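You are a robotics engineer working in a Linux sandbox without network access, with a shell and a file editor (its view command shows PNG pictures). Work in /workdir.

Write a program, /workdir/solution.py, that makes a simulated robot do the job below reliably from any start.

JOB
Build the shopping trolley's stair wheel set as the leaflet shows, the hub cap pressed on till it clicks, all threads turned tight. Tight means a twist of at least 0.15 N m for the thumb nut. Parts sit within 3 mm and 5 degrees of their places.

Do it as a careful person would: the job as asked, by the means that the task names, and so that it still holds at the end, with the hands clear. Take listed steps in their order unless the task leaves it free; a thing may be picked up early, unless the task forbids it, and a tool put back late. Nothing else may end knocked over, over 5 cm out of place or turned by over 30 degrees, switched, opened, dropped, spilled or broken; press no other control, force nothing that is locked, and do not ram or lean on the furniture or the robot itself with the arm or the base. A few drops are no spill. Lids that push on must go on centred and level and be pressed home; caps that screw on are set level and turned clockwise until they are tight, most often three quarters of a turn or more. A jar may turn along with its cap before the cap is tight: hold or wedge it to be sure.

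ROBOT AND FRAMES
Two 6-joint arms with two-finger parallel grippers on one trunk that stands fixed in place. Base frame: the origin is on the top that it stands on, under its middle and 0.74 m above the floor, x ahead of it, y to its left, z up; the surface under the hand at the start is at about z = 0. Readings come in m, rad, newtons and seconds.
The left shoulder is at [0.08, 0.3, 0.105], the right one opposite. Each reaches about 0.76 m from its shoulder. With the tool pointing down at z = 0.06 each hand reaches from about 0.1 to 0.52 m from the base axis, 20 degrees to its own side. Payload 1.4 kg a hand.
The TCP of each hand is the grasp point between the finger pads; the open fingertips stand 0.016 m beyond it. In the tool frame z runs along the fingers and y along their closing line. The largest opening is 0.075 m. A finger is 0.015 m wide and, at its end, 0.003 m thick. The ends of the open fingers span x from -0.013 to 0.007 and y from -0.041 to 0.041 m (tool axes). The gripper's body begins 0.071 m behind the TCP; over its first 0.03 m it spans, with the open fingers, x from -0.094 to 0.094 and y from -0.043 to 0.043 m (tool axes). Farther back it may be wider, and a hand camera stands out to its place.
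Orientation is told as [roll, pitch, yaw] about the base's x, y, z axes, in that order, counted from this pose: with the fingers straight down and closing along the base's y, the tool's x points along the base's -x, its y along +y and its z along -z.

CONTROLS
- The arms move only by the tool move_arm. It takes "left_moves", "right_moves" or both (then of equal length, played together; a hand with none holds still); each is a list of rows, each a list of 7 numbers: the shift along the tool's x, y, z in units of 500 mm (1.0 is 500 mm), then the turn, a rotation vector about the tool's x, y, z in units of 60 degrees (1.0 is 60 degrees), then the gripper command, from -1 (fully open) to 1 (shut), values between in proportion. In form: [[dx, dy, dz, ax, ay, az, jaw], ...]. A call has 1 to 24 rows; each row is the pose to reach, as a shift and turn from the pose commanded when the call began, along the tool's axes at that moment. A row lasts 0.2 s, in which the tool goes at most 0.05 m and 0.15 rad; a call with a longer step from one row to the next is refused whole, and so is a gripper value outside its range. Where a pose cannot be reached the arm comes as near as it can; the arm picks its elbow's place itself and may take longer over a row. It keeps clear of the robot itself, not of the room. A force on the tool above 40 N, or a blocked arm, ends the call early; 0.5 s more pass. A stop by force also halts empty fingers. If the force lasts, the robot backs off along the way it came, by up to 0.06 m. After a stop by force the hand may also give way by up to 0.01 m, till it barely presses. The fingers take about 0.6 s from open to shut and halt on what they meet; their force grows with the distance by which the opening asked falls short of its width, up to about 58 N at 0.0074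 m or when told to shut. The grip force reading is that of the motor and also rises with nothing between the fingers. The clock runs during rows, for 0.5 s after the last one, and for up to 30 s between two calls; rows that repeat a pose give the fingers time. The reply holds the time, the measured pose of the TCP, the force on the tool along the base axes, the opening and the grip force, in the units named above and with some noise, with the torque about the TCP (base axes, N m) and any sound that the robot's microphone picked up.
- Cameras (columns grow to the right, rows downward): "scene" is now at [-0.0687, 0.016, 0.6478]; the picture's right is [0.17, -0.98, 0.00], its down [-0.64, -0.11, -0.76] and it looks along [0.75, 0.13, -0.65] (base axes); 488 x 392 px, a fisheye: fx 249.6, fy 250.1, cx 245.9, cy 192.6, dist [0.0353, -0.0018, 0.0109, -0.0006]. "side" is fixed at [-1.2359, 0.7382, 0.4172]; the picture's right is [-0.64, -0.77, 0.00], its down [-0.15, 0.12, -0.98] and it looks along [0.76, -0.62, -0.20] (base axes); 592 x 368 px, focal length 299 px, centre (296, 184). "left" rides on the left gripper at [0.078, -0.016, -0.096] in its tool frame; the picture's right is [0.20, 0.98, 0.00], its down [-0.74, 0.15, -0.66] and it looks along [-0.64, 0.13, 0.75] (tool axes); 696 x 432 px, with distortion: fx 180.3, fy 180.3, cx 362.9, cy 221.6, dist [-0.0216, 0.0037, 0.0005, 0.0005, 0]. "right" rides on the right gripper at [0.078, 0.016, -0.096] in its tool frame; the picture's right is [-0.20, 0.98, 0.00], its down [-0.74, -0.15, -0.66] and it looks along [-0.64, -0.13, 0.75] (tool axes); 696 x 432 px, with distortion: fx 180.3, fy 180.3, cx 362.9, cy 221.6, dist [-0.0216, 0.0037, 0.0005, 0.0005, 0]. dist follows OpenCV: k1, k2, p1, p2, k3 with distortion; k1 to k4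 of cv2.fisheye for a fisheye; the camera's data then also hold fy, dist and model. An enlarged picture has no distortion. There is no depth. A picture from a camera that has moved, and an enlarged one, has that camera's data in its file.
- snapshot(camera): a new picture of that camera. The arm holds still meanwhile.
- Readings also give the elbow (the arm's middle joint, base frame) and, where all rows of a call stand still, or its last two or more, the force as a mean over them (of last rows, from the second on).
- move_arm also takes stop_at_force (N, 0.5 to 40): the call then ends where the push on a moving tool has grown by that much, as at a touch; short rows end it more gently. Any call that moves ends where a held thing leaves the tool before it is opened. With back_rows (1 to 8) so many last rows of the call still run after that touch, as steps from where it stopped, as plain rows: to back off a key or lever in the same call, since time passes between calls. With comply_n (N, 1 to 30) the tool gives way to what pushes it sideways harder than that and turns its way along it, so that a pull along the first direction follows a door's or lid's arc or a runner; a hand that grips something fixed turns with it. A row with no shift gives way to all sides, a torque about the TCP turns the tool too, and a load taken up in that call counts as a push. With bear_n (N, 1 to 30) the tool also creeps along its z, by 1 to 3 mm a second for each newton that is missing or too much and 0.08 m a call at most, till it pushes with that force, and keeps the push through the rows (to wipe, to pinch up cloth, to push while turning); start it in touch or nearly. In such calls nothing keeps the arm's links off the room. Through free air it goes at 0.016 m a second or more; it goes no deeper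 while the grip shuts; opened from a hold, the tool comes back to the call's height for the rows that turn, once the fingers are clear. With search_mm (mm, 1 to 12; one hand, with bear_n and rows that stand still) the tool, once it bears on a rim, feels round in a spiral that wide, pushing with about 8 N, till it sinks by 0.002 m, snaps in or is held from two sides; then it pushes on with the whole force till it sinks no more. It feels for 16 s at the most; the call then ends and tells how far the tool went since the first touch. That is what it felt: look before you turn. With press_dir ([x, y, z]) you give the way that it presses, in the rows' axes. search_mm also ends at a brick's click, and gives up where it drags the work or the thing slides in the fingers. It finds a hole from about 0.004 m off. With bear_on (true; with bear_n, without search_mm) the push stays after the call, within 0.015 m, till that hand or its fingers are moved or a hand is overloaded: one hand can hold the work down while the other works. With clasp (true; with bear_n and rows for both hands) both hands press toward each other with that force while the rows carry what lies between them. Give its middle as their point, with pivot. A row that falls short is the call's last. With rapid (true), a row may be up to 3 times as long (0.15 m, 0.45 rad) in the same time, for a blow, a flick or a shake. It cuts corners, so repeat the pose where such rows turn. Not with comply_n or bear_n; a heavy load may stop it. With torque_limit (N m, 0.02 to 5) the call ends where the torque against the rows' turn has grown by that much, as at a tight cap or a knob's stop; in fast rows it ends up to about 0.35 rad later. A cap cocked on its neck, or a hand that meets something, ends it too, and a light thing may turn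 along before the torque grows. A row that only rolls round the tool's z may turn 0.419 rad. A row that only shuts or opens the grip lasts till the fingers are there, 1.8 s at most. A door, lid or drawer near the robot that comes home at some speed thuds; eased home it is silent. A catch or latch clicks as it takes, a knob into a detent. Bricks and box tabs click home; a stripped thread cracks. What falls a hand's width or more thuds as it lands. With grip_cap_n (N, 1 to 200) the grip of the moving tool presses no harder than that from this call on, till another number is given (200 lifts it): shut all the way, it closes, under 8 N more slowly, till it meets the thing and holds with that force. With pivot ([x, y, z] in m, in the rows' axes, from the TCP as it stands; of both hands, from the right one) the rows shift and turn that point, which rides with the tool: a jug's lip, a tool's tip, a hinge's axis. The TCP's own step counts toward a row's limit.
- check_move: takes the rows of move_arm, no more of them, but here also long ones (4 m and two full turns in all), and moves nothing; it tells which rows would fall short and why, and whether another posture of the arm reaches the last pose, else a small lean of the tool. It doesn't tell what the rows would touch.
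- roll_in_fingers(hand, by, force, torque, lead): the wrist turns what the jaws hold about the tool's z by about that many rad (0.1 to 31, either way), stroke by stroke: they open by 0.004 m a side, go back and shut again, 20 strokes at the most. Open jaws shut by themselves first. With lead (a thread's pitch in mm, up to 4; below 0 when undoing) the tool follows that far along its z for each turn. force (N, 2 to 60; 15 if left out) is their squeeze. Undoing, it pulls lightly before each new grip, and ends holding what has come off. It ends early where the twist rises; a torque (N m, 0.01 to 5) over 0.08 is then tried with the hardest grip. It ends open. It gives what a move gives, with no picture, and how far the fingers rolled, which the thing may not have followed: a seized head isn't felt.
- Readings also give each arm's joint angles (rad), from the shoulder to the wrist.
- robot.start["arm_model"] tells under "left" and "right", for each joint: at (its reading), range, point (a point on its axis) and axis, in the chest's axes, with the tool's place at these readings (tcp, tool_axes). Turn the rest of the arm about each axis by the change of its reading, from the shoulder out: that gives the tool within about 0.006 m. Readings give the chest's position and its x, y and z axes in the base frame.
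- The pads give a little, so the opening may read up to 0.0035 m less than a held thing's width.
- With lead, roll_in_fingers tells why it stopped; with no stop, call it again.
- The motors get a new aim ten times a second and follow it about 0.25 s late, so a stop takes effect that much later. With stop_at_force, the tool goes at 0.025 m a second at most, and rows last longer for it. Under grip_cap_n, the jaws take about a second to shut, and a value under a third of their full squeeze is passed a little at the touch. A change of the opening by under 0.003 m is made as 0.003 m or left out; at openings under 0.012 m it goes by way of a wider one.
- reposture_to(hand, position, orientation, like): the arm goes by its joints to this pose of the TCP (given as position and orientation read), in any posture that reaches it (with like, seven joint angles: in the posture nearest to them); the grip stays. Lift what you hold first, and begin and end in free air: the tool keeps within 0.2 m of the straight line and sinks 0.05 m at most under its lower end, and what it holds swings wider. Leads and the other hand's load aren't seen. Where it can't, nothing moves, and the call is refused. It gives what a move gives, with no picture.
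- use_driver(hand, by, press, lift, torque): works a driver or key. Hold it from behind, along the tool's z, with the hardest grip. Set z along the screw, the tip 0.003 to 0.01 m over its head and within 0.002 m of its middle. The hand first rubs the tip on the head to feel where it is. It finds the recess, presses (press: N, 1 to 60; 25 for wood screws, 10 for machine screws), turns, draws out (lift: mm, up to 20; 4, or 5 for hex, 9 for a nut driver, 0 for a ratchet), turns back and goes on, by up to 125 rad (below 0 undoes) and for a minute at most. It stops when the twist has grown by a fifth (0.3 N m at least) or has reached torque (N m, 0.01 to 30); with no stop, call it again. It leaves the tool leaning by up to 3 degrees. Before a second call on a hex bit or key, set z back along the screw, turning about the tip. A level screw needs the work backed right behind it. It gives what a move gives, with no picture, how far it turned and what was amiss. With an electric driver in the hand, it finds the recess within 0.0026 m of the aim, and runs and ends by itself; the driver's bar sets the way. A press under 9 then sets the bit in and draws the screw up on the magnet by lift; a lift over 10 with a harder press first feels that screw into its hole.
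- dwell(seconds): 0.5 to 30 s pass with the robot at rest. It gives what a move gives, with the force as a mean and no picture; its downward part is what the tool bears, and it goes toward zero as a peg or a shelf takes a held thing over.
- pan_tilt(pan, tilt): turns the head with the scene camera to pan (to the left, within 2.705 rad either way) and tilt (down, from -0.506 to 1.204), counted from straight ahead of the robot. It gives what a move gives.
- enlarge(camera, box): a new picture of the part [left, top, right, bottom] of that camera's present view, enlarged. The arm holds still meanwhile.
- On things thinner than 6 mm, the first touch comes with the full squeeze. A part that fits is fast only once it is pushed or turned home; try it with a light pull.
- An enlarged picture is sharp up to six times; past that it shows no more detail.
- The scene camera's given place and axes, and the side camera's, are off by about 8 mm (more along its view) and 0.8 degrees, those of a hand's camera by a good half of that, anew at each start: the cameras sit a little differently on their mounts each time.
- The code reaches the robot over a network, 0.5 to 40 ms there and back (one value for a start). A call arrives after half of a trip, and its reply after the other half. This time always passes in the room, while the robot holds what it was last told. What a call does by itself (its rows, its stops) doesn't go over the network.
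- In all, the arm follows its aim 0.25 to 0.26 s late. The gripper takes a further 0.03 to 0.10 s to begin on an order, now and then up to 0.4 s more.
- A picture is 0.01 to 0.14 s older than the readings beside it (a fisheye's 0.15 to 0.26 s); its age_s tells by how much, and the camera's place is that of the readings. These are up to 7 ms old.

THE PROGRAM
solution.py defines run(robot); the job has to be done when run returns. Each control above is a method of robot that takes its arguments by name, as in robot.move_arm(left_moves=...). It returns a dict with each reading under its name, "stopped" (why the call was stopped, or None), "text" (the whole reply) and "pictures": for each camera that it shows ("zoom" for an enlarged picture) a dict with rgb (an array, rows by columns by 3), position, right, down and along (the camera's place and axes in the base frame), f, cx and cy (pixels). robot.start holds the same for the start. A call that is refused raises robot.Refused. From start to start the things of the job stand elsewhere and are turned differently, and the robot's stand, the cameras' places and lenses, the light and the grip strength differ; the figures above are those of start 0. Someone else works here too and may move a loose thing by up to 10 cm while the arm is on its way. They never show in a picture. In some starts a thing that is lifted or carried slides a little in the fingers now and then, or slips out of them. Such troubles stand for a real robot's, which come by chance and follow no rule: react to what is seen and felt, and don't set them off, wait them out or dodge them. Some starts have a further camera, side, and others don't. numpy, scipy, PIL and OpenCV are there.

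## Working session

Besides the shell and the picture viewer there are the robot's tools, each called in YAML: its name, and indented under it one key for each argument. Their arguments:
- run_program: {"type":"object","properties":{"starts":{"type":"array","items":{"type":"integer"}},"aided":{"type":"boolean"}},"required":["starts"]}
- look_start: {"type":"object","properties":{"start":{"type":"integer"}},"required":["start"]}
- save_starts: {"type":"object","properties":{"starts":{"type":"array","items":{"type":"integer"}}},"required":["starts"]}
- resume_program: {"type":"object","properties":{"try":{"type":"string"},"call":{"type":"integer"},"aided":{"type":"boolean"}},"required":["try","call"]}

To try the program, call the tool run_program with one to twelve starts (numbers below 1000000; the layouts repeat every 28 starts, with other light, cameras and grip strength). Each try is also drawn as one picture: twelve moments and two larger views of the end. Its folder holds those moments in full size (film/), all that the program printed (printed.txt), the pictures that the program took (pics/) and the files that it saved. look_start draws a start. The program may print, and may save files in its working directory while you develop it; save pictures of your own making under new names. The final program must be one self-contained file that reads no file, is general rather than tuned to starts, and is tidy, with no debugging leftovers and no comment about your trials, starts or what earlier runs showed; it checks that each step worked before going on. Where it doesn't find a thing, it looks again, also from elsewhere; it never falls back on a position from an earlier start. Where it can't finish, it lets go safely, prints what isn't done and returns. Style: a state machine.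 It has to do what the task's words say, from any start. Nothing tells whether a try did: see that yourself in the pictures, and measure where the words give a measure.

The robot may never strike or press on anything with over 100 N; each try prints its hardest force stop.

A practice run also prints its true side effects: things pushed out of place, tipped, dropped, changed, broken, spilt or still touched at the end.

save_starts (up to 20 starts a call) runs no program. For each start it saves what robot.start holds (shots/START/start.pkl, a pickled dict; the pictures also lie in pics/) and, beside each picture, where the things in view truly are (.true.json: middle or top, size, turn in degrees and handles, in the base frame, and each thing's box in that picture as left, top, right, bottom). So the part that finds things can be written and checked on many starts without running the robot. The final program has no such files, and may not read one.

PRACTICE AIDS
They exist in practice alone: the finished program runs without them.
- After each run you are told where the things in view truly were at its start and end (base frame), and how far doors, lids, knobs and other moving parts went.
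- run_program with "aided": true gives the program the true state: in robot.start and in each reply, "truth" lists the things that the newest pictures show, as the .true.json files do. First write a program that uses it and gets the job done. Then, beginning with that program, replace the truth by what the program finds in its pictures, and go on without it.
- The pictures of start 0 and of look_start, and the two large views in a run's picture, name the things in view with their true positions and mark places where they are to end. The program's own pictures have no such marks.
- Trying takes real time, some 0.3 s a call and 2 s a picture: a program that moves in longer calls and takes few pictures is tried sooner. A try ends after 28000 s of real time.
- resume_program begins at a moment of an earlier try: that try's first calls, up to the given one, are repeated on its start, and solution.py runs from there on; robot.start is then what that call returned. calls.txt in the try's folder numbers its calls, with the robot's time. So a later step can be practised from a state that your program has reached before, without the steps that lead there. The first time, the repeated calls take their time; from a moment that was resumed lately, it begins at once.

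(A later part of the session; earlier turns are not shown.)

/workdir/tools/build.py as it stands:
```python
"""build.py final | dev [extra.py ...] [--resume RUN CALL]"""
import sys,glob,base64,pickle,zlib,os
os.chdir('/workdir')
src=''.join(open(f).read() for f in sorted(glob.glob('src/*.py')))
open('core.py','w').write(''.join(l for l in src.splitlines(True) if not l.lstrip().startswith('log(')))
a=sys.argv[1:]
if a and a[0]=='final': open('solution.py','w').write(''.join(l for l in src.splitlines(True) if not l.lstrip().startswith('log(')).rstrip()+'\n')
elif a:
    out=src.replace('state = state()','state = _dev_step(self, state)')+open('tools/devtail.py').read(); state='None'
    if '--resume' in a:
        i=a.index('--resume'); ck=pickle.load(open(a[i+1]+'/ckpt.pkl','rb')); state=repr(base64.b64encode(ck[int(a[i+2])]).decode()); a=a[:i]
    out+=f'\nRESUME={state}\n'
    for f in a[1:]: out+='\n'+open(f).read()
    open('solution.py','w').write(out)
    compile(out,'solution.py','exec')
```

resume_program:
  try: "032_start165"
  call: 310
  aided: true

```text
start 165: the program ran to its end; ended at 497 s after 213 calls; force stops 0; side effects: none; picture: runs/036_start165/film.png
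truly, at the start (base frame, m): axle plate middle [0.305, 0.171, 0.032], turned -88.0 degrees; spacer tube middle [0.186, 0.029, 0.033], turned -146.0 degrees; brass bush middle [0.102, 0.153, 0.033], turned -146.0 degrees; trolley wheel middle [0.253, 0.375, 0.02], turned 153.0 degrees; brass bush middle [0.129, 0.113, 0.033], turned -146.0 degrees; trolley wheel middle [0.225, 0.488, 0.02], turned 165.0 degrees; brass bush middle [0.156, 0.074, 0.033], turned -146.0 degrees; trolley wheel middle [0.446, 0.479, 0.02], turned -172.0 degrees; outer plate middle [0.306, 0.016, 0.01], turned -96.0 degrees; thumb nut middle [0.365, 0.35, 0.009], turned 160.0 degrees; thumb nut middle [0.421, 0.21, 0.009], turned 162.0 degrees; thumb nut middle [0.452, 0.304, 0.009], turned 145.0 degrees; hub cap middle [0.432, -0.064, 0.008], turned 157.0 degrees; flan mould middle [0.35, -0.27, 0.025], turned 180.0 degrees; carrying knob middle [0.43, -0.32, 0.011], turned -180.0 degrees; flan mould middle [0.35, -0.36, 0.025], turned 180.0 degrees
truly, at the end (base frame, m): axle plate middle [0.306, 0.168, 0.032], turned -102.0 degrees; spacer tube middle [0.29, 0.171, 0.028], turned -110.0 degrees; brass bush middle [0.349, 0.159, 0.028], turned -115.0 degrees; trolley wheel middle [0.253, 0.375, 0.02], turned 153.0 degrees; brass bush middle [0.25, 0.127, 0.028], turned 160.0 degrees; trolley wheel middle [0.225, 0.488, 0.02], turned 165.0 degrees; brass bush middle [0.273, 0.229, 0.028], turned -115.0 degrees; trolley wheel middle [0.446, 0.479, 0.02], turned -172.0 degrees; outer plate middle [0.306, 0.016, 0.01], turned -96.0 degrees; thumb nut middle [0.365, 0.35, 0.009], turned 160.0 degrees; thumb nut middle [0.421, 0.21, 0.009], turned 162.0 degrees; thumb nut middle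 [0.452, 0.304, 0.009], turned 145.0 degrees; hub cap middle [0.432, -0.064, 0.008], turned 157.0 degrees; peg board middle [0.146, 0.09, 0.012], turned -57.0 degrees; leaflet middle [0.611, 0.244, 0.133], turned -88.0 degrees; flan mould middle [0.35, -0.27, 0.025], turned 180.0 degrees
In 'stand_up': stopped in row 4 (left hand): the held thing left the tool; the commanded pose is now the measured one.
```

```bash
cd /workdir && python3 tools/build.py dev tools/x_drop1.py && rm -rf /tmp/src_037 && cp -r src /tmp/src_037
```

```text
(no output)
```

run_program:
  starts: [147,148,149,150,151,152,153,154,155,185]
  aided: true

```text
start 147: the program ran to its end; ended at 329 s after 322 calls; force stops 0; side effects: none; picture: runs/037_start147/film.png
truly, at the start (base frame, m): axle plate middle [0.268, 0.325, 0.032], turned -85.0 degrees; spacer tube middle [0.192, 0.022, 0.033], turned 157.0 degrees; brass bush middle [0.252, 0.159, 0.033], turned 157.0 degrees; trolley wheel middle [0.206, 0.478, 0.02], turned -171.0 degrees; brass bush middle [0.233, 0.115, 0.033], turned 157.0 degrees; trolley wheel middle [0.178, 0.614, 0.02], turned 173.0 degrees; brass bush middle [0.214, 0.071, 0.033], turned 157.0 degrees; trolley wheel middle [0.427, 0.551, 0.02], turned 170.0 degrees; outer plate middle [0.373, 0.102, 0.01], turned -87.0 degrees; thumb nut middle [0.317, 0.473, 0.009], turned -168.0 degrees; thumb nut middle [0.385, 0.386, 0.009], turned 156.0 degrees; thumb nut middle [0.334, 0.525, 0.009], turned 171.0 degrees; hub cap middle [0.479, 0.052, 0.008], turned -159.0 degrees; centre post middle [0.42, -0.305, 0.04], turned 180.0 degrees; flan mould middle [0.35, -0.26, 0.025], turned 180.0 degrees; carrying knob middle [0.43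, -0.22, 0.011], turned -180.0 degrees
truly, at the end (base frame, m): axle plate middle [0.268, 0.326, 0.032], turned -84.0 degrees; spacer tube middle [0.253, 0.325, 0.028], turned -131.0 degrees; brass bush middle [0.313, 0.331, 0.028], turned -161.0 degrees; trolley wheel middle [0.206, 0.478, 0.02], turned -171.0 degrees; brass bush middle [0.217, 0.372, 0.028], turned -150.0 degrees; trolley wheel middle [0.178, 0.614, 0.02], turned 173.0 degrees; brass bush middle [0.229, 0.269, 0.028], turned -158.0 degrees; trolley wheel middle [0.427, 0.551, 0.02], turned 170.0 degrees; outer plate middle [0.373, 0.102, 0.01], turned -87.0 degrees; thumb nut middle [0.317, 0.473, 0.009], turned -168.0 degrees; thumb nut middle [0.385, 0.386, 0.009], turned 156.0 degrees; thumb nut middle [0.334, 0.525, 0.009], turned 171.0 degrees; hub cap middle [0.479, 0.052, 0.008], turned -159.0 degrees; peg board middle [0.22, 0.088, 0.012], turned -113.0 degrees; leaflet middle [0.598, 0.386, 0.133], turned -93.0 degrees; centre post middle [0.42, -0.305, 0.04], turned 180.0 degrees
In 'bring': DEV DROP.

start 148: the program ran to its end; ended at 308 s after 308 calls; force stops 0; side effects: none; picture: runs/037_start148/film.png
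truly, at the start (base frame, m): axle plate middle [0.229, 0.309, 0.032], turned -111.0 degrees; spacer tube middle [0.197, 0.039, 0.033], turned -164.0 degrees; brass bush middle [0.156, 0.183, 0.033], turned -164.0 degrees; trolley wheel middle [0.263, 0.488, 0.02], turned -178.0 degrees; brass bush middle [0.169, 0.137, 0.033], turned -164.0 degrees; trolley wheel middle [0.219, 0.598, 0.02], turned -160.0 degrees; brass bush middle [0.182, 0.091, 0.033], turned -164.0 degrees; trolley wheel middle [0.406, 0.576, 0.02], turned 179.0 degrees; outer plate middle [0.338, 0.126, 0.01], turned -89.0 degrees; thumb nut middle [0.376, 0.455, 0.009], turned -168.0 degrees; thumb nut middle [0.377, 0.301, 0.009], turned -174.0 degrees; thumb nut middle [0.43, 0.434, 0.009], turned 168.0 degrees; hub cap middle [0.294, 0.009, 0.008], turned 143.0 degrees; centre post middle [0.42, -0.305, 0.04], turned 180.0 degrees; flan mould middle [0.35, -0.26, 0.025], turned 180.0 degrees; carrying knob middle [0.43, -0.22, 0.011], turned -180.0 degrees
truly, at the end (base frame, m): axle plate middle [0.276, 0.322, 0.032], turned -90.0 degrees; spacer tube middle [0.261, 0.322, 0.028], turned -96.0 degrees; brass bush middle [0.231, 0.374, 0.028], turned -107.0 degrees; trolley wheel middle [0.263, 0.488, 0.02], turned -178.0 degrees; brass bush middle [0.231, 0.269, 0.028], turned -143.0 degrees; trolley wheel middle [0.219, 0.598, 0.02], turned -160.0 degrees; brass bush middle [0.32, 0.322, 0.028], turned -100.0 degrees; trolley wheel middle [0.406, 0.576, 0.02], turned 179.0 degrees; outer plate middle [0.338, 0.126, 0.01], turned -89.0 degrees; thumb nut middle [0.376, 0.455, 0.009], turned -168.0 degrees; thumb nut middle [0.377, 0.301, 0.009], turned -174.0 degrees; thumb nut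 middle [0.43, 0.434, 0.009], turned 168.0 degrees; hub cap middle [0.294, 0.009, 0.008], turned 143.0 degrees; leaflet middle [0.578, 0.374, 0.133], turned -94.0 degrees; peg board middle [0.176, 0.108, 0.012], turned -74.0 degrees; centre post middle [0.42, -0.305, 0.04], turned 180.0 degrees
In 'bring': DEV DROP.

start 149: the program ran to its end; ended at 361 s after 345 calls; force stops 0; side effects: none; picture: runs/037_start149/film.png
truly, at the start (base frame, m): axle plate middle [0.254, 0.312, 0.032], turned -77.0 degrees; spacer tube middle [0.258, 0.037, 0.033], turned -174.0 degrees; brass bush middle [0.242, 0.186, 0.033], turned -174.0 degrees; trolley wheel middle [0.259, 0.455, 0.02], turned 177.0 degrees; brass bush middle [0.247, 0.138, 0.033], turned -174.0 degrees; trolley wheel middle [0.249, 0.567, 0.02], turned 167.0 degrees; brass bush middle [0.252, 0.091, 0.033], turned -174.0 degrees; trolley wheel middle [0.414, 0.548, 0.02], turned 176.0 degrees; outer plate middle [0.386, 0.142, 0.01], turned -96.0 degrees; thumb nut middle [0.372, 0.461, 0.009], turned -167.0 degrees; thumb nut middle [0.43, 0.294, 0.009], turned -179.0 degrees; thumb nut middle [0.386, 0.337, 0.009], turned 166.0 degrees; hub cap middle [0.422, 0.013, 0.008], turned -165.0 degrees; centre post middle [0.42, -0.305, 0.04], turned 180.0 degrees; flan mould middle [0.35, -0.26, 0.025], turned 180.0 degrees; carrying knob middle [0.43, -0.22, 0.011], turned -180.0 degrees
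truly, at the end (base frame, m): axle plate middle [0.282, 0.312, 0.032], turned -84.0 degrees; spacer tube middle [0.267, 0.31, 0.028], turned 15.0 degrees; brass bush middle [0.327, 0.317, 0.028], turned -137.0 degrees; trolley wheel middle [0.259, 0.455, 0.02], turned 177.0 degrees; brass bush middle [0.231, 0.359, 0.028], turned -111.0 degrees; trolley wheel middle [0.249, 0.567, 0.02], turned 167.0 degrees; brass bush middle [0.243, 0.255, 0.028], turned -138.0 degrees; trolley wheel middle [0.414, 0.548, 0.02], turned 176.0 degrees; outer plate middle [0.386, 0.142, 0.01], turned -96.0 degrees; thumb nut middle [0.372, 0.461, 0.009], turned -167.0 degrees; thumb nut middle [0.43, 0.294, 0.009], turned -179.0 degrees; thumb nut middle [0.386, 0.337, 0.009], turned 166.0 degrees; hub cap middle [0.422, 0.013, 0.008], turned -165.0 degrees; peg board middle [0.25, 0.109, 0.012], turned -84.0 degrees; leaflet middle [0.604, 0.384, 0.133], turned -97.0 degrees; centre post middle [0.42, -0.305, 0.04], turned 180.0 degrees
In 'bring': DEV DROP.

start 150: the program ran to its end; ended at 375 s after 700 calls; force stops 0; side effects: none; picture: runs/037_start150/film.png
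truly, at the start (base frame, m): axle plate middle [0.245, 0.335, 0.032], turned -82.0 degrees; spacer tube middle [0.135, 0.028, 0.033], turned -168.0 degrees; brass bush middle [0.105, 0.175, 0.033], turned -168.0 degrees; trolley wheel middle [0.164, 0.486, 0.02], turned 173.0 degrees; brass bush middle [0.115, 0.128, 0.033], turned -168.0 degrees; trolley wheel middle [0.187, 0.619, 0.02], turned 162.0 degrees; brass bush middle [0.124, 0.081, 0.033], turned -168.0 degrees; trolley wheel middle [0.363, 0.597, 0.02], turned 177.0 degrees; outer plate middle [0.261, 0.163, 0.01], turned -73.0 degrees; thumb nut middle [0.321, 0.513, 0.009], turned 175.0 degrees; thumb nut middle [0.367, 0.379, 0.009], turned 162.0 degrees; thumb nut middle [0.347, 0.327, 0.009], turned -152.0 degrees; hub cap middle [0.287, -0.029, 0.008], turned 168.0 degrees; centre post middle [0.42, -0.305, 0.04], turned 180.0 degrees; flan mould middle [0.35, -0.26, 0.025], turned 180.0 degrees; carrying knob middle [0.43, -0.22, 0.011], turned -180.0 degrees
truly, at the end (base frame, m): axle plate middle [0.261, 0.369, 0.032], turned -72.0 degrees; spacer tube middle [0.246, 0.365, 0.028], turned -76.0 degrees; brass bush middle [0.049, 0.137, 0.007], turned 57.0 degrees; trolley wheel middle [0.164, 0.486, 0.02], turned 173.0 degrees; brass bush middle [0.304, 0.383, 0.028], turned -93.0 degrees; trolley wheel middle [0.187, 0.619, 0.02], turned 162.0 degrees; brass bush middle [0.202, 0.404, 0.028], turned -59.0 degrees; trolley wheel middle [0.363, 0.597, 0.02], turned 177.0 degrees; outer plate middle [0.261, 0.163, 0.01], turned -73.0 degrees; thumb nut middle [0.321, 0.513, 0.009], turned 175.0 degrees; thumb nut middle [0.367, 0.379, 0.009], turned 162.0 degrees; thumb nut middle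 [0.347, 0.327, 0.009], turned -152.0 degrees; hub cap middle [0.287, -0.029, 0.008], turned 168.0 degrees; peg board middle [0.118, 0.098, 0.012], turned -79.0 degrees; leaflet middle [0.588, 0.28, 0.133], turned -99.0 degrees; centre post middle [0.42, -0.305, 0.04], turned 180.0 degrees
In 'bring': DEV DROP.
In 'approach': there is no room to take the fallen brass bush.
In 'approach': there is no room to take the fallen brass bush.
In 'approach': there is no room to take the fallen brass bush.
In 'approach': there is no room to take the fallen brass bush.
In 'approach': there is no room to take the fallen brass bush.
In 'approach': there is no room to take the fallen brass bush.
, 35, margin) and (
       ~~~~~~~~~~~~~^^^^^^^^^^^^^^^^^^^^^^^^^^^^^^^^^^^^^^^^^^^^^^^^^^
  File "solution.py", line 1256, in has_room
    return arm.accepts([arm.aloft(pose), raised(pose, rise), pose, inward @ pose])
           ~~~~~~~~~~~^^^^^^^^^^^^^^^^^^^^^^^^^^^^^^^^^^^^^^^^^^^^^^^^^^^^^^^^^^^^
  File "solution.py", line 868, in accepts
    return "every row" in self.rig.call("check_move", **{f"{self.hand}_moves": rows})["text"]
                          ~~~~~~~~~~~~~^^^^^^^^^^^^^^^^^^^^^^^^^^^^^^^^^^^^^^^^^^^^^^
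  File "solution.py", line 698, in call
    reply = getattr(self.robot, control)(**arguments)
  File "solution.py", line 2019, in call
    if _D.used > DEV_BUDGET or time.time() - _T0 > 60 * DEV_MINUTES: raise _Spent("dev budget spent")
                                                                     ^^^^^^^^^^^^^^^^^^^^^^^^^^^^^^^^
<run_path>._Spent: dev budget spent

start 151: the program ran to its end; ended at 355 s after 700 calls; force stops 0; side effects: stair bush1 is still touched; picture: runs/037_start151/film.png
truly, at the start (base frame, m): axle plate middle [0.244, 0.32, 0.032], turned -89.0 degrees; spacer tube middle [0.196, 0.035, 0.033], turned -172.0 degrees; brass bush middle [0.175, 0.184, 0.033], turned -172.0 degrees; trolley wheel middle [0.191, 0.472, 0.02], turned -159.0 degrees; brass bush middle [0.181, 0.136, 0.033], turned -172.0 degrees; trolley wheel middle [0.18, 0.604, 0.02], turned 159.0 degrees; brass bush middle [0.188, 0.089, 0.033], turned -172.0 degrees; trolley wheel middle [0.401, 0.569, 0.02], turned -168.0 degrees; outer plate middle [0.356, 0.157, 0.01], turned -100.0 degrees; thumb nut middle [0.282, 0.509, 0.009], turned 154.0 degrees; thumb nut middle [0.429, 0.265, 0.009], turned 162.0 degrees; thumb nut middle [0.339, 0.352, 0.009], turned 152.0 degrees; hub cap middle [0.212, -0.036, 0.008], turned -178.0 degrees; centre post middle [0.42, -0.305, 0.04], turned 180.0 degrees; flan mould middle [0.35, -0.26, 0.025], turned 180.0 degrees; carrying knob middle [0.43, -0.22, 0.011], turned -180.0 degrees
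truly, at the end (base frame, m): axle plate middle [0.256, 0.305, 0.032], turned -88.0 degrees; spacer tube middle [0.24, 0.305, 0.028], turned -109.0 degrees; brass bush middle [0.301, 0.307, 0.028], turned -129.0 degrees; trolley wheel middle [0.191, 0.472, 0.02], turned -159.0 degrees; brass bush middle [0.238, 0.136, 0.037], turned -162.0 degrees; trolley wheel middle [0.18, 0.604, 0.02], turned 159.0 degrees; trolley wheel middle [0.401, 0.569, 0.02], turned -168.0 degrees; outer plate middle [0.356, 0.157, 0.01], turned -100.0 degrees; thumb nut middle [0.282, 0.509, 0.009], turned 154.0 degrees; thumb nut middle [0.429, 0.265, 0.009], turned 162.0 degrees; thumb nut middle [0.339, 0.352, 0.009], turned 152.0 degrees; hub cap middle [0.212, -0.036, 0.008], turned -178.0 degrees; peg board middle [0.185, 0.107, 0.012], turned -82.0 degrees; flan mould middle [0.26, -0.17, 0.025], turned 180.0 degrees; flan mould middle [0.35, -0.17, 0.025], turned 180.0 degrees; flan mould middle [0.26, -0.26, 0.025], turned 180.0 degrees
In 'bring': DEV DROP.
0, 0.0) for one in grips)
            ~~~~~~~~~~~~~^^^^^^^^^^^^^^^^^^^^^^^^^^^^^^^^^^^^^^^
  File "solution.py", line 1256, in has_room
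    return arm.accepts([arm.aloft(pose), raised(pose, rise), pose, inward @ pose])
           ~~~~~~~~~~~^^^^^^^^^^^^^^^^^^^^^^^^^^^^^^^^^^^^^^^^^^^^^^^^^^^^^^^^^^^^
  File "solution.py", line 868, in accepts
    return "every row" in self.rig.call("check_move", **{f"{self.hand}_moves": rows})["text"]
                          ~~~~~~~~~~~~~^^^^^^^^^^^^^^^^^^^^^^^^^^^^^^^^^^^^^^^^^^^^^^
  File "solution.py", line 698, in call
    reply = getattr(self.robot, control)(**arguments)
  File "solution.py", line 2019, in call
    if _D.used > DEV_BUDGET or time.time() - _T0 > 60 * DEV_MINUTES: raise _Spent("dev budget spent")
                                                                     ^^^^^^^^^^^^^^^^^^^^^^^^^^^^^^^^
<run_path>._Spent: dev budget spent

start 152: the program ran to its end; ended at 353 s after 327 calls; force stops 0; side effects: none; picture: runs/037_start152/film.png
truly, at the start (base frame, m): axle plate middle [0.315, 0.29, 0.032], turned -66.0 degrees; spacer tube middle [0.143, 0.006, 0.033], turned 161.0 degrees; brass bush middle [0.192, 0.148, 0.033], turned 161.0 degrees; trolley wheel middle [0.194, 0.455, 0.02], turned 149.0 degrees; brass bush middle [0.176, 0.103, 0.033], turned 161.0 degrees; trolley wheel middle [0.223, 0.59, 0.02], turned 169.0 degrees; brass bush middle [0.161, 0.057, 0.033], turned 161.0 degrees; trolley wheel middle [0.338, 0.557, 0.02], turned -161.0 degrees; outer plate middle [0.365, 0.12, 0.01], turned -90.0 degrees; thumb nut middle [0.31, 0.443, 0.009], turned -175.0 degrees; thumb nut middle [0.377, 0.433, 0.009], turned -178.0 degrees; thumb nut middle [0.42, 0.44, 0.009], turned -180.0 degrees; hub cap middle [0.368, -0.05, 0.008], turned -171.0 degrees; centre post middle [0.42, -0.305, 0.04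], turned 180.0 degrees; flan mould middle [0.35, -0.26, 0.025], turned 180.0 degrees; carrying knob middle [0.43, -0.22, 0.011], turned -180.0 degrees
truly, at the end (base frame, m): axle plate middle [0.316, 0.29, 0.032], turned -66.0 degrees; spacer tube middle [0.302, 0.284, 0.028], turned -126.0 degrees; brass bush middle [0.296, 0.224, 0.028], turned -109.0 degrees; trolley wheel middle [0.194, 0.455, 0.02], turned 149.0 degrees; brass bush middle [0.357, 0.309, 0.028], turned -151.0 degrees; trolley wheel middle [0.223, 0.59, 0.02], turned 169.0 degrees; brass bush middle [0.254, 0.319, 0.028], turned -121.0 degrees; trolley wheel middle [0.338, 0.557, 0.02], turned -161.0 degrees; outer plate middle [0.365, 0.12, 0.01], turned -90.0 degrees; thumb nut middle [0.31, 0.443, 0.009], turned -175.0 degrees; thumb nut middle [0.377, 0.433, 0.009], turned -178.0 degrees; thumb nut middle [0.42, 0.44, 0.009], turned -180.0 degrees; hub cap middle [0.368, -0.05, 0.008], turned -171.0 degrees; peg board middle [0.166, 0.075, 0.012], turned -109.0 degrees; leaflet middle [0.554, 0.39, 0.133], turned -93.0 degrees; flan mould middle [0.26, -0.17, 0.025], turned 180.0 degrees
In 'bring': DEV DROP.

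start 153: the program ran to its end; ended at 375 s after 346 calls; force stops 0; side effects: none; picture: runs/037_start153/film.png
truly, at the start (base frame, m): axle plate middle [0.248, 0.327, 0.032], turned -111.0 degrees; spacer tube middle [0.117, 0.021, 0.033], turned 164.0 degrees; brass bush middle [0.159, 0.165, 0.033], turned 164.0 degrees; trolley wheel middle [0.202, 0.482, 0.02], turned 167.0 degrees; brass bush middle [0.145, 0.119, 0.033], turned 164.0 degrees; trolley wheel middle [0.201, 0.587, 0.02], turned 175.0 degrees; brass bush middle [0.132, 0.073, 0.033], turned 164.0 degrees; trolley wheel middle [0.336, 0.619, 0.02], turned -164.0 degrees; outer plate middle [0.339, 0.15, 0.01], turned -84.0 degrees; thumb nut middle [0.357, 0.358, 0.009], turned 178.0 degrees; thumb nut middle [0.331, 0.463, 0.009], turned 159.0 degrees; thumb nut middle [0.427, 0.487, 0.009], turned 178.0 degrees; hub cap middle [0.413, 0.018, 0.008], turned -162.0 degrees; centre post middle [0.42, -0.305, 0.04], turned 180.0 degrees; flan mould middle [0.35, -0.26, 0.025], turned 180.0 degrees; carrying knob middle [0.43, -0.22, 0.011], turned -180.0 degrees
truly, at the end (base frame, m): axle plate middle [0.288, 0.297, 0.032], turned -95.0 degrees; spacer tube middle [0.273, 0.298, 0.028], turned -121.0 degrees; brass bush middle [0.248, 0.353, 0.028], turned -122.0 degrees; trolley wheel middle [0.202, 0.482, 0.02], turned 167.0 degrees; brass bush middle [0.239, 0.249, 0.028], turned -145.0 degrees; trolley wheel middle [0.201, 0.587, 0.02], turned 175.0 degrees; brass bush middle [0.333, 0.293, 0.028], turned -119.0 degrees; trolley wheel middle [0.336, 0.619, 0.02], turned -164.0 degrees; outer plate middle [0.339, 0.15, 0.01], turned -84.0 degrees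; thumb nut middle [0.357, 0.358, 0.009], turned 178.0 degrees; thumb nut middle [0.331, 0.463, 0.009], turned 159.0 degrees; thumb nut middle [0.427, 0.487, 0.009], turned 178.0 degrees; hub cap middle [0.413, 0.018, 0.008], turned -162.0 degrees; leaflet middle [0.574, 0.248, 0.133], turned -85.0 degrees; peg board middle [0.136, 0.091, 0.012], turned -106.0 degrees; centre post middle [0.42, -0.305, 0.04], turned 180.0 degrees
In 'bring': DEV DROP.

start 154: the program ran to its end; ended at 346 s after 320 calls; force stops 0; side effects: none; picture: runs/037_start154/film.png
truly, at the start (base frame, m): axle plate middle [0.232, 0.306, 0.032], turned -88.0 degrees; spacer tube middle [0.146, 0.036, 0.033], turned -174.0 degrees; brass bush middle [0.13, 0.185, 0.033], turned -174.0 degrees; trolley wheel middle [0.187, 0.468, 0.02], turned -176.0 degrees; brass bush middle [0.135, 0.137, 0.033], turned -174.0 degrees; trolley wheel middle [0.242, 0.609, 0.02], turned -166.0 degrees; brass bush middle [0.141, 0.09, 0.033], turned -174.0 degrees; trolley wheel middle [0.373, 0.538, 0.02], turned 168.0 degrees; outer plate middle [0.386, 0.146, 0.01], turned -108.0 degrees; thumb nut middle [0.265, 0.421, 0.009], turned 167.0 degrees; thumb nut middle [0.416, 0.381, 0.009], turned -174.0 degrees; thumb nut middle [0.434, 0.319, 0.009], turned 167.0 degrees; hub cap middle [0.232, 0.092, 0.008], turned 148.0 degrees; centre post middle [0.42, -0.305, 0.04], turned 180.0 degrees; flan mould middle [0.35, -0.26, 0.025], turned 180.0 degrees; carrying knob middle [0.43, -0.22, 0.011], turned -180.0 degrees
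truly, at the end (base frame, m): axle plate middle [0.27, 0.307, 0.032], turned -89.0 degrees; spacer tube middle [0.255, 0.306, 0.028], turned -100.0 degrees; trolley wheel middle [0.187, 0.468, 0.02], turned -176.0 degrees; brass bush middle [0.224, 0.358, 0.028], turned -88.0 degrees; trolley wheel middle [0.242, 0.609, 0.02], turned -166.0 degrees; brass bush middle [0.226, 0.254, 0.028], turned -116.0 degrees; trolley wheel middle [0.373, 0.538, 0.02], turned 168.0 degrees; outer plate middle [0.386, 0.146, 0.01], turned -108.0 degrees; thumb nut middle [0.265, 0.421, 0.009], turned 167.0 degrees; thumb nut middle [0.416, 0.381, 0.009], turned -174.0 degrees; thumb nut middle [0.434, 0.319, 0.009], turned 167.0 degrees; hub cap middle [0.232, 0.092, 0.008], turned 148.0 degrees; peg board middle [0.138, 0.108, 0.012], turned -84.0 degrees; leaflet middle [0.586, 0.216, 0.133], turned -90.0 degrees; centre post middle [0.42, -0.305, 0.04], turned 180.0 degrees; flan mould middle [0.35, -0.26, 0.025], turned 180.0 degrees
In 'bring': DEV DROP.

start 155: the program ran to its end; ended at 409 s after 403 calls; force stops 0; side effects: none; picture: runs/037_start155/film.png
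truly, at the start (base frame, m): axle plate middle [0.244, 0.303, 0.032], turned -89.0 degrees; spacer tube middle [0.164, 0.038, 0.033], turned 167.0 degrees; brass bush middle [0.199, 0.184, 0.033], turned 167.0 degrees; trolley wheel middle [0.248, 0.445, 0.02], turned -149.0 degrees; brass bush middle [0.188, 0.137, 0.033], turned 167.0 degrees; trolley wheel middle [0.127, 0.452, 0.02], turned 160.0 degrees; brass bush middle [0.176, 0.091, 0.033], turned 167.0 degrees; trolley wheel middle [0.277, 0.587, 0.02], turned -157.0 degrees; outer plate middle [0.324, 0.141, 0.01], turned -87.0 degrees; thumb nut middle [0.345, 0.465, 0.009], turned 167.0 degrees; thumb nut middle [0.404, 0.376, 0.009], turned 167.0 degrees; thumb nut middle [0.411, 0.426, 0.009], turned -150.0 degrees; hub cap middle [0.286, -0.047, 0.008], turned 167.0 degrees; centre post middle [0.42, -0.305, 0.04], turned 180.0 degrees; flan mould middle [0.35, -0.26, 0.025], turned 180.0 degrees; carrying knob middle [0.43, -0.22, 0.011], turned -180.0 degrees
truly, at the end (base frame, m): axle plate middle [0.264, 0.307, 0.032], turned -88.0 degrees; spacer tube middle [0.249, 0.306, 0.028], turned -125.0 degrees; trolley wheel middle [0.248, 0.445, 0.02], turned -149.0 degrees; brass bush middle [0.22, 0.254, 0.028], turned 50.0 degrees; trolley wheel middle [0.127, 0.452, 0.02], turned 160.0 degrees; brass bush middle [0.217, 0.357, 0.028], turned -115.0 degrees; trolley wheel middle [0.277, 0.587, 0.02], turned -157.0 degrees; outer plate middle [0.324, 0.141, 0.01], turned -87.0 degrees; thumb nut middle [0.345, 0.465, 0.009], turned 167.0 degrees; thumb nut middle [0.404, 0.376, 0.009], turned 167.0 degrees; thumb nut middle [0.411, 0.426, 0.009], turned -150.0 degrees; hub cap middle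 [0.286, -0.047, 0.008], turned 167.0 degrees; peg board middle [0.181, 0.108, 0.012], turned -103.0 degrees; leaflet middle [0.585, 0.409, 0.133], turned -84.0 degrees; centre post middle [0.42, -0.305, 0.04], turned 180.0 degrees; flan mould middle [0.35, -0.26, 0.025], turned 180.0 degrees
In 'bring': DEV DROP.

start 185: the program ran to its end; ended at 297 s after 290 calls; force stops 0; side effects: none; picture: runs/037_start185/film.png
truly, at the start (base frame, m): axle plate middle [0.301, -0.203, 0.032], turned -99.0 degrees; spacer tube middle [0.252, -0.531, 0.033], turned -164.0 degrees; brass bush middle [0.21, -0.387, 0.033], turned -164.0 degrees; trolley wheel middle [0.131, -0.061, 0.02], turned -160.0 degrees; brass bush middle [0.223, -0.433, 0.033], turned -164.0 degrees; trolley wheel middle [0.26, 0.077, 0.02], turned 168.0 degrees; brass bush middle [0.237, -0.479, 0.033], turned -164.0 degrees; trolley wheel middle [0.372, 0.045, 0.02], turned 168.0 degrees; outer plate middle [0.376, -0.383, 0.01], turned -81.0 degrees; thumb nut middle [0.43, -0.106, 0.009], turned -170.0 degrees; thumb nut middle [0.285, -0.021, 0.009], turned 178.0 degrees; thumb nut middle [0.317, -0.08, 0.009], turned 157.0 degrees; hub cap middle [0.359, -0.494, 0.008], turned -169.0 degrees; flan mould middle [0.26, -0.67, 0.025], turned 180.0 degrees; flan mould middle [0.26, -0.76, 0.025], turned 180.0 degrees; flan mould middle [0.35, -0.67, 0.025], turned 180.0 degrees
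truly, at the end (base frame, m): axle plate middle [0.302, -0.204, 0.032], turned -99.0 degrees; spacer tube middle [0.287, -0.201, 0.028], turned -91.0 degrees; brass bush middle [0.265, -0.146, 0.028], turned -99.0 degrees; trolley wheel middle [0.131, -0.061, 0.02], turned -160.0 degrees; brass bush middle [0.249, -0.248, 0.028], turned -111.0 degrees; trolley wheel middle [0.26, 0.077, 0.02], turned 168.0 degrees; brass bush middle [0.346, -0.211, 0.028], turned -119.0 degrees; trolley wheel middle [0.372, 0.045, 0.02], turned 168.0 degrees; outer plate middle [0.376, -0.383, 0.01], turned -81.0 degrees; thumb nut middle [0.43, -0.106, 0.009], turned -170.0 degrees; thumb nut middle [0.285, -0.021, 0.009], turned 178.0 degrees; thumb nut middle [0.317, -0.08, 0.009], turned 157.0 degrees; hub cap middle [0.359, -0.494, 0.008], turned -169.0 degrees; leaflet middle [0.589, -0.16, 0.133], turned -85.0 degrees; peg board middle [0.231, -0.461, 0.012], turned -74.0 degrees
In 'bring': DEV DROP.
```

```bash
cd /workdir; ls; ls runs | tail -15; wc -l src/*
```

```text
core.py
dev.txt
pics
runs
shots
solution.py
src
start0
tools
view
032_start165
033_start141
034_start165
035_start165
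036_start165
037_start147
037_start148
037_start149
037_start150
037_start151
037_start152
037_start153
037_start154
037_start155
037_start185
   98 src/10_head.py
  195 src/20_shapes.py
  104 src/25_things.py
  188 src/30_vision.py
   97 src/35_search.py
  371 src/40_arm.py
  336 src/60_bench.py
  613 src/70_job.py
 2002 total
```

```bash
cd /workdir; cat tools/lg.sh; ls runs/037_start151; tail -30 runs/037_start151/printed.txt | cut -c1-220
```

```text
#!/bin/bash
# lg.sh RUN FROMCALL TOCALL [grep-v pattern]
awk -v a=$2 -v b=$3 '{n=substr($1,2)+0} /^\[/ && n>=a && n<=b' runs/$1/dev.txt | sed -E 's/ sd \[.*//; s/  +/ /g; s/\[ /[/g; s/ \]/]/g; s/move_arm/mv/' | grep -Ev "${4:-^$}" | cut -c1-${W:-170}
calls.txt
ckpt.pkl
dev.txt
film
film.png
fit001_c22.jpg
fit002_c23.jpg
fit003_c23.jpg
fit004_c26.jpg
fit005_c26.jpg
fit006_c29.jpg
fit007_c29.jpg
fit008_c32.jpg
fit009_c32.jpg
fit010_c35.jpg
fit011_c35.jpg
fit012_c38.jpg
fit013_c38.jpg
fit014_c41.jpg
fit015_c41.jpg
fit016_c45.jpg
fit017_c45.jpg
fit018_c48.jpg
fit019_c48.jpg
fit020_c51.jpg
fit021_c52.jpg
fit022_c55.jpg
fit023_c56.jpg
fit024_c59.jpg
fit025_c60.jpg
fit026_c63.jpg
fit027_c64.jpg
fit028_c67.jpg
fit029_c68.jpg
fit030_c71.jpg
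fit031_c72.jpg
fit032_c75.jpg
fit033_c75.jpg
fit034_c76.jpg
fit035_c76.jpg
fit036_c79.jpg
fit037_c79.jpg
fit038_c80.jpg
fit039_c80.jpg
fit040_c83.jpg
fit041_c83.jpg
fit042_c84.jpg
fit043_c84.jpg
fit044_c87.jpg
fit045_c87.jpg
fit046_c88.jpg
fit047_c88.jpg
fit048_c109.jpg
fit049_c110.jpg
fit050_c112.jpg
fit051_c116.jpg
fit052_c119.jpg
fit053_c126.jpg
fit054_c129.jpg
fit055_c129.jpg
fit056_c133.jpg
fit057_c133.jpg
fit058_c142.jpg
fit059_c145.jpg
fit060_c146.jpg
fit061_c148.jpg
fit062_c150.jpg
fit063_c152.jpg
fit064_c154.jpg
fit065_c156.jpg
fit066_c158.jpg
fit067_c160.jpg
fit068_c162.jpg
fit069_c164.jpg
fit070_c166.jpg
fit071_c167.jpg
fit072_c180.jpg
fit073_c180.jpg
fit074_c183.jpg
fit075_c183.jpg
fit076_c186.jpg
fit077_c186.jpg
fit078_c191.jpg
fit079_c194.jpg
fit080_c195.jpg
fit081_c197.jpg
fit082_c199.jpg
fit083_c201.jpg
fit084_c202.jpg
fit085_c221.jpg
fit086_c221.jpg
fit087_c224.jpg
fit088_c224.jpg
fit089_c227.jpg
fit090_c227.jpg
fit091_c235.jpg
fit092_c246.jpg
fit093_c246.jpg
fit094_c246.jpg
fit095_c246.jpg
fit096_c246.jpg
fit097_c246.jpg
fit098_c246.jpg
fit099_c246.jpg
fit100_c246.jpg
fit101_c246.jpg
fit102_c246.jpg
fit103_c246.jpg
fit104_c246.jpg
fit105_c249.jpg
fit106_c249.jpg
fit107_c250.jpg
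fit108_c250.jpg
fit109_c254.jpg
fit110_c254.jpg
fit111_c257.jpg
fit112_c257.jpg
fit113_c262.jpg
fit114_c266.jpg
fit115_c267.jpg
fit116_c269.jpg
fit117_c271.jpg
fit118_c272.jpg
fit119_c290.jpg
fit120_c290.jpg
fit121_c294.jpg
fit122_c294.jpg
fit123_c296.jpg
fit124_c296.jpg
fit125_c302.jpg
fit126_c599.jpg
fit127_c599.jpg
fit128_c603.jpg
fit129_c603.jpg
fit130_c609.jpg
fits.bin
pics
printed.txt
solution.py
In 'bring': DEV DROP.
0, 0.0) for one in grips)
            ~~~~~~~~~~~~~^^^^^^^^^^^^^^^^^^^^^^^^^^^^^^^^^^^^^^^
  File "solution.py", line 1256, in has_room
    return arm.accepts([arm.aloft(pose), raised(pose, rise), pose, inward @ pose])
           ~~~~~~~~~~~^^^^^^^^^^^^^^^^^^^^^^^^^^^^^^^^^^^^^^^^^^^^^^^^^^^^^^^^^^^^
  File "solution.py", line 868, in accepts
    return "every row" in self.rig.call("check_move", **{f"{self.hand}_moves": rows})["text"]
                          ~~~~~~~~~~~~~^^^^^^^^^^^^^^^^^^^^^^^^^^^^^^^^^^^^^^^^^^^^^^
  File "solution.py", line 698, in call
    reply = getattr(self.robot, control)(**arguments)
  File "solution.py", line 2019, in call
    if _D.used > DEV_BUDGET or time.time() - _T0 > 60 * DEV_MINUTES: raise _Spent("dev budget spent")
                                                                     ^^^^^^^^^^^^^^^^^^^^^^^^^^^^^^^^
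<run_path>._Spent: dev budget spent
```

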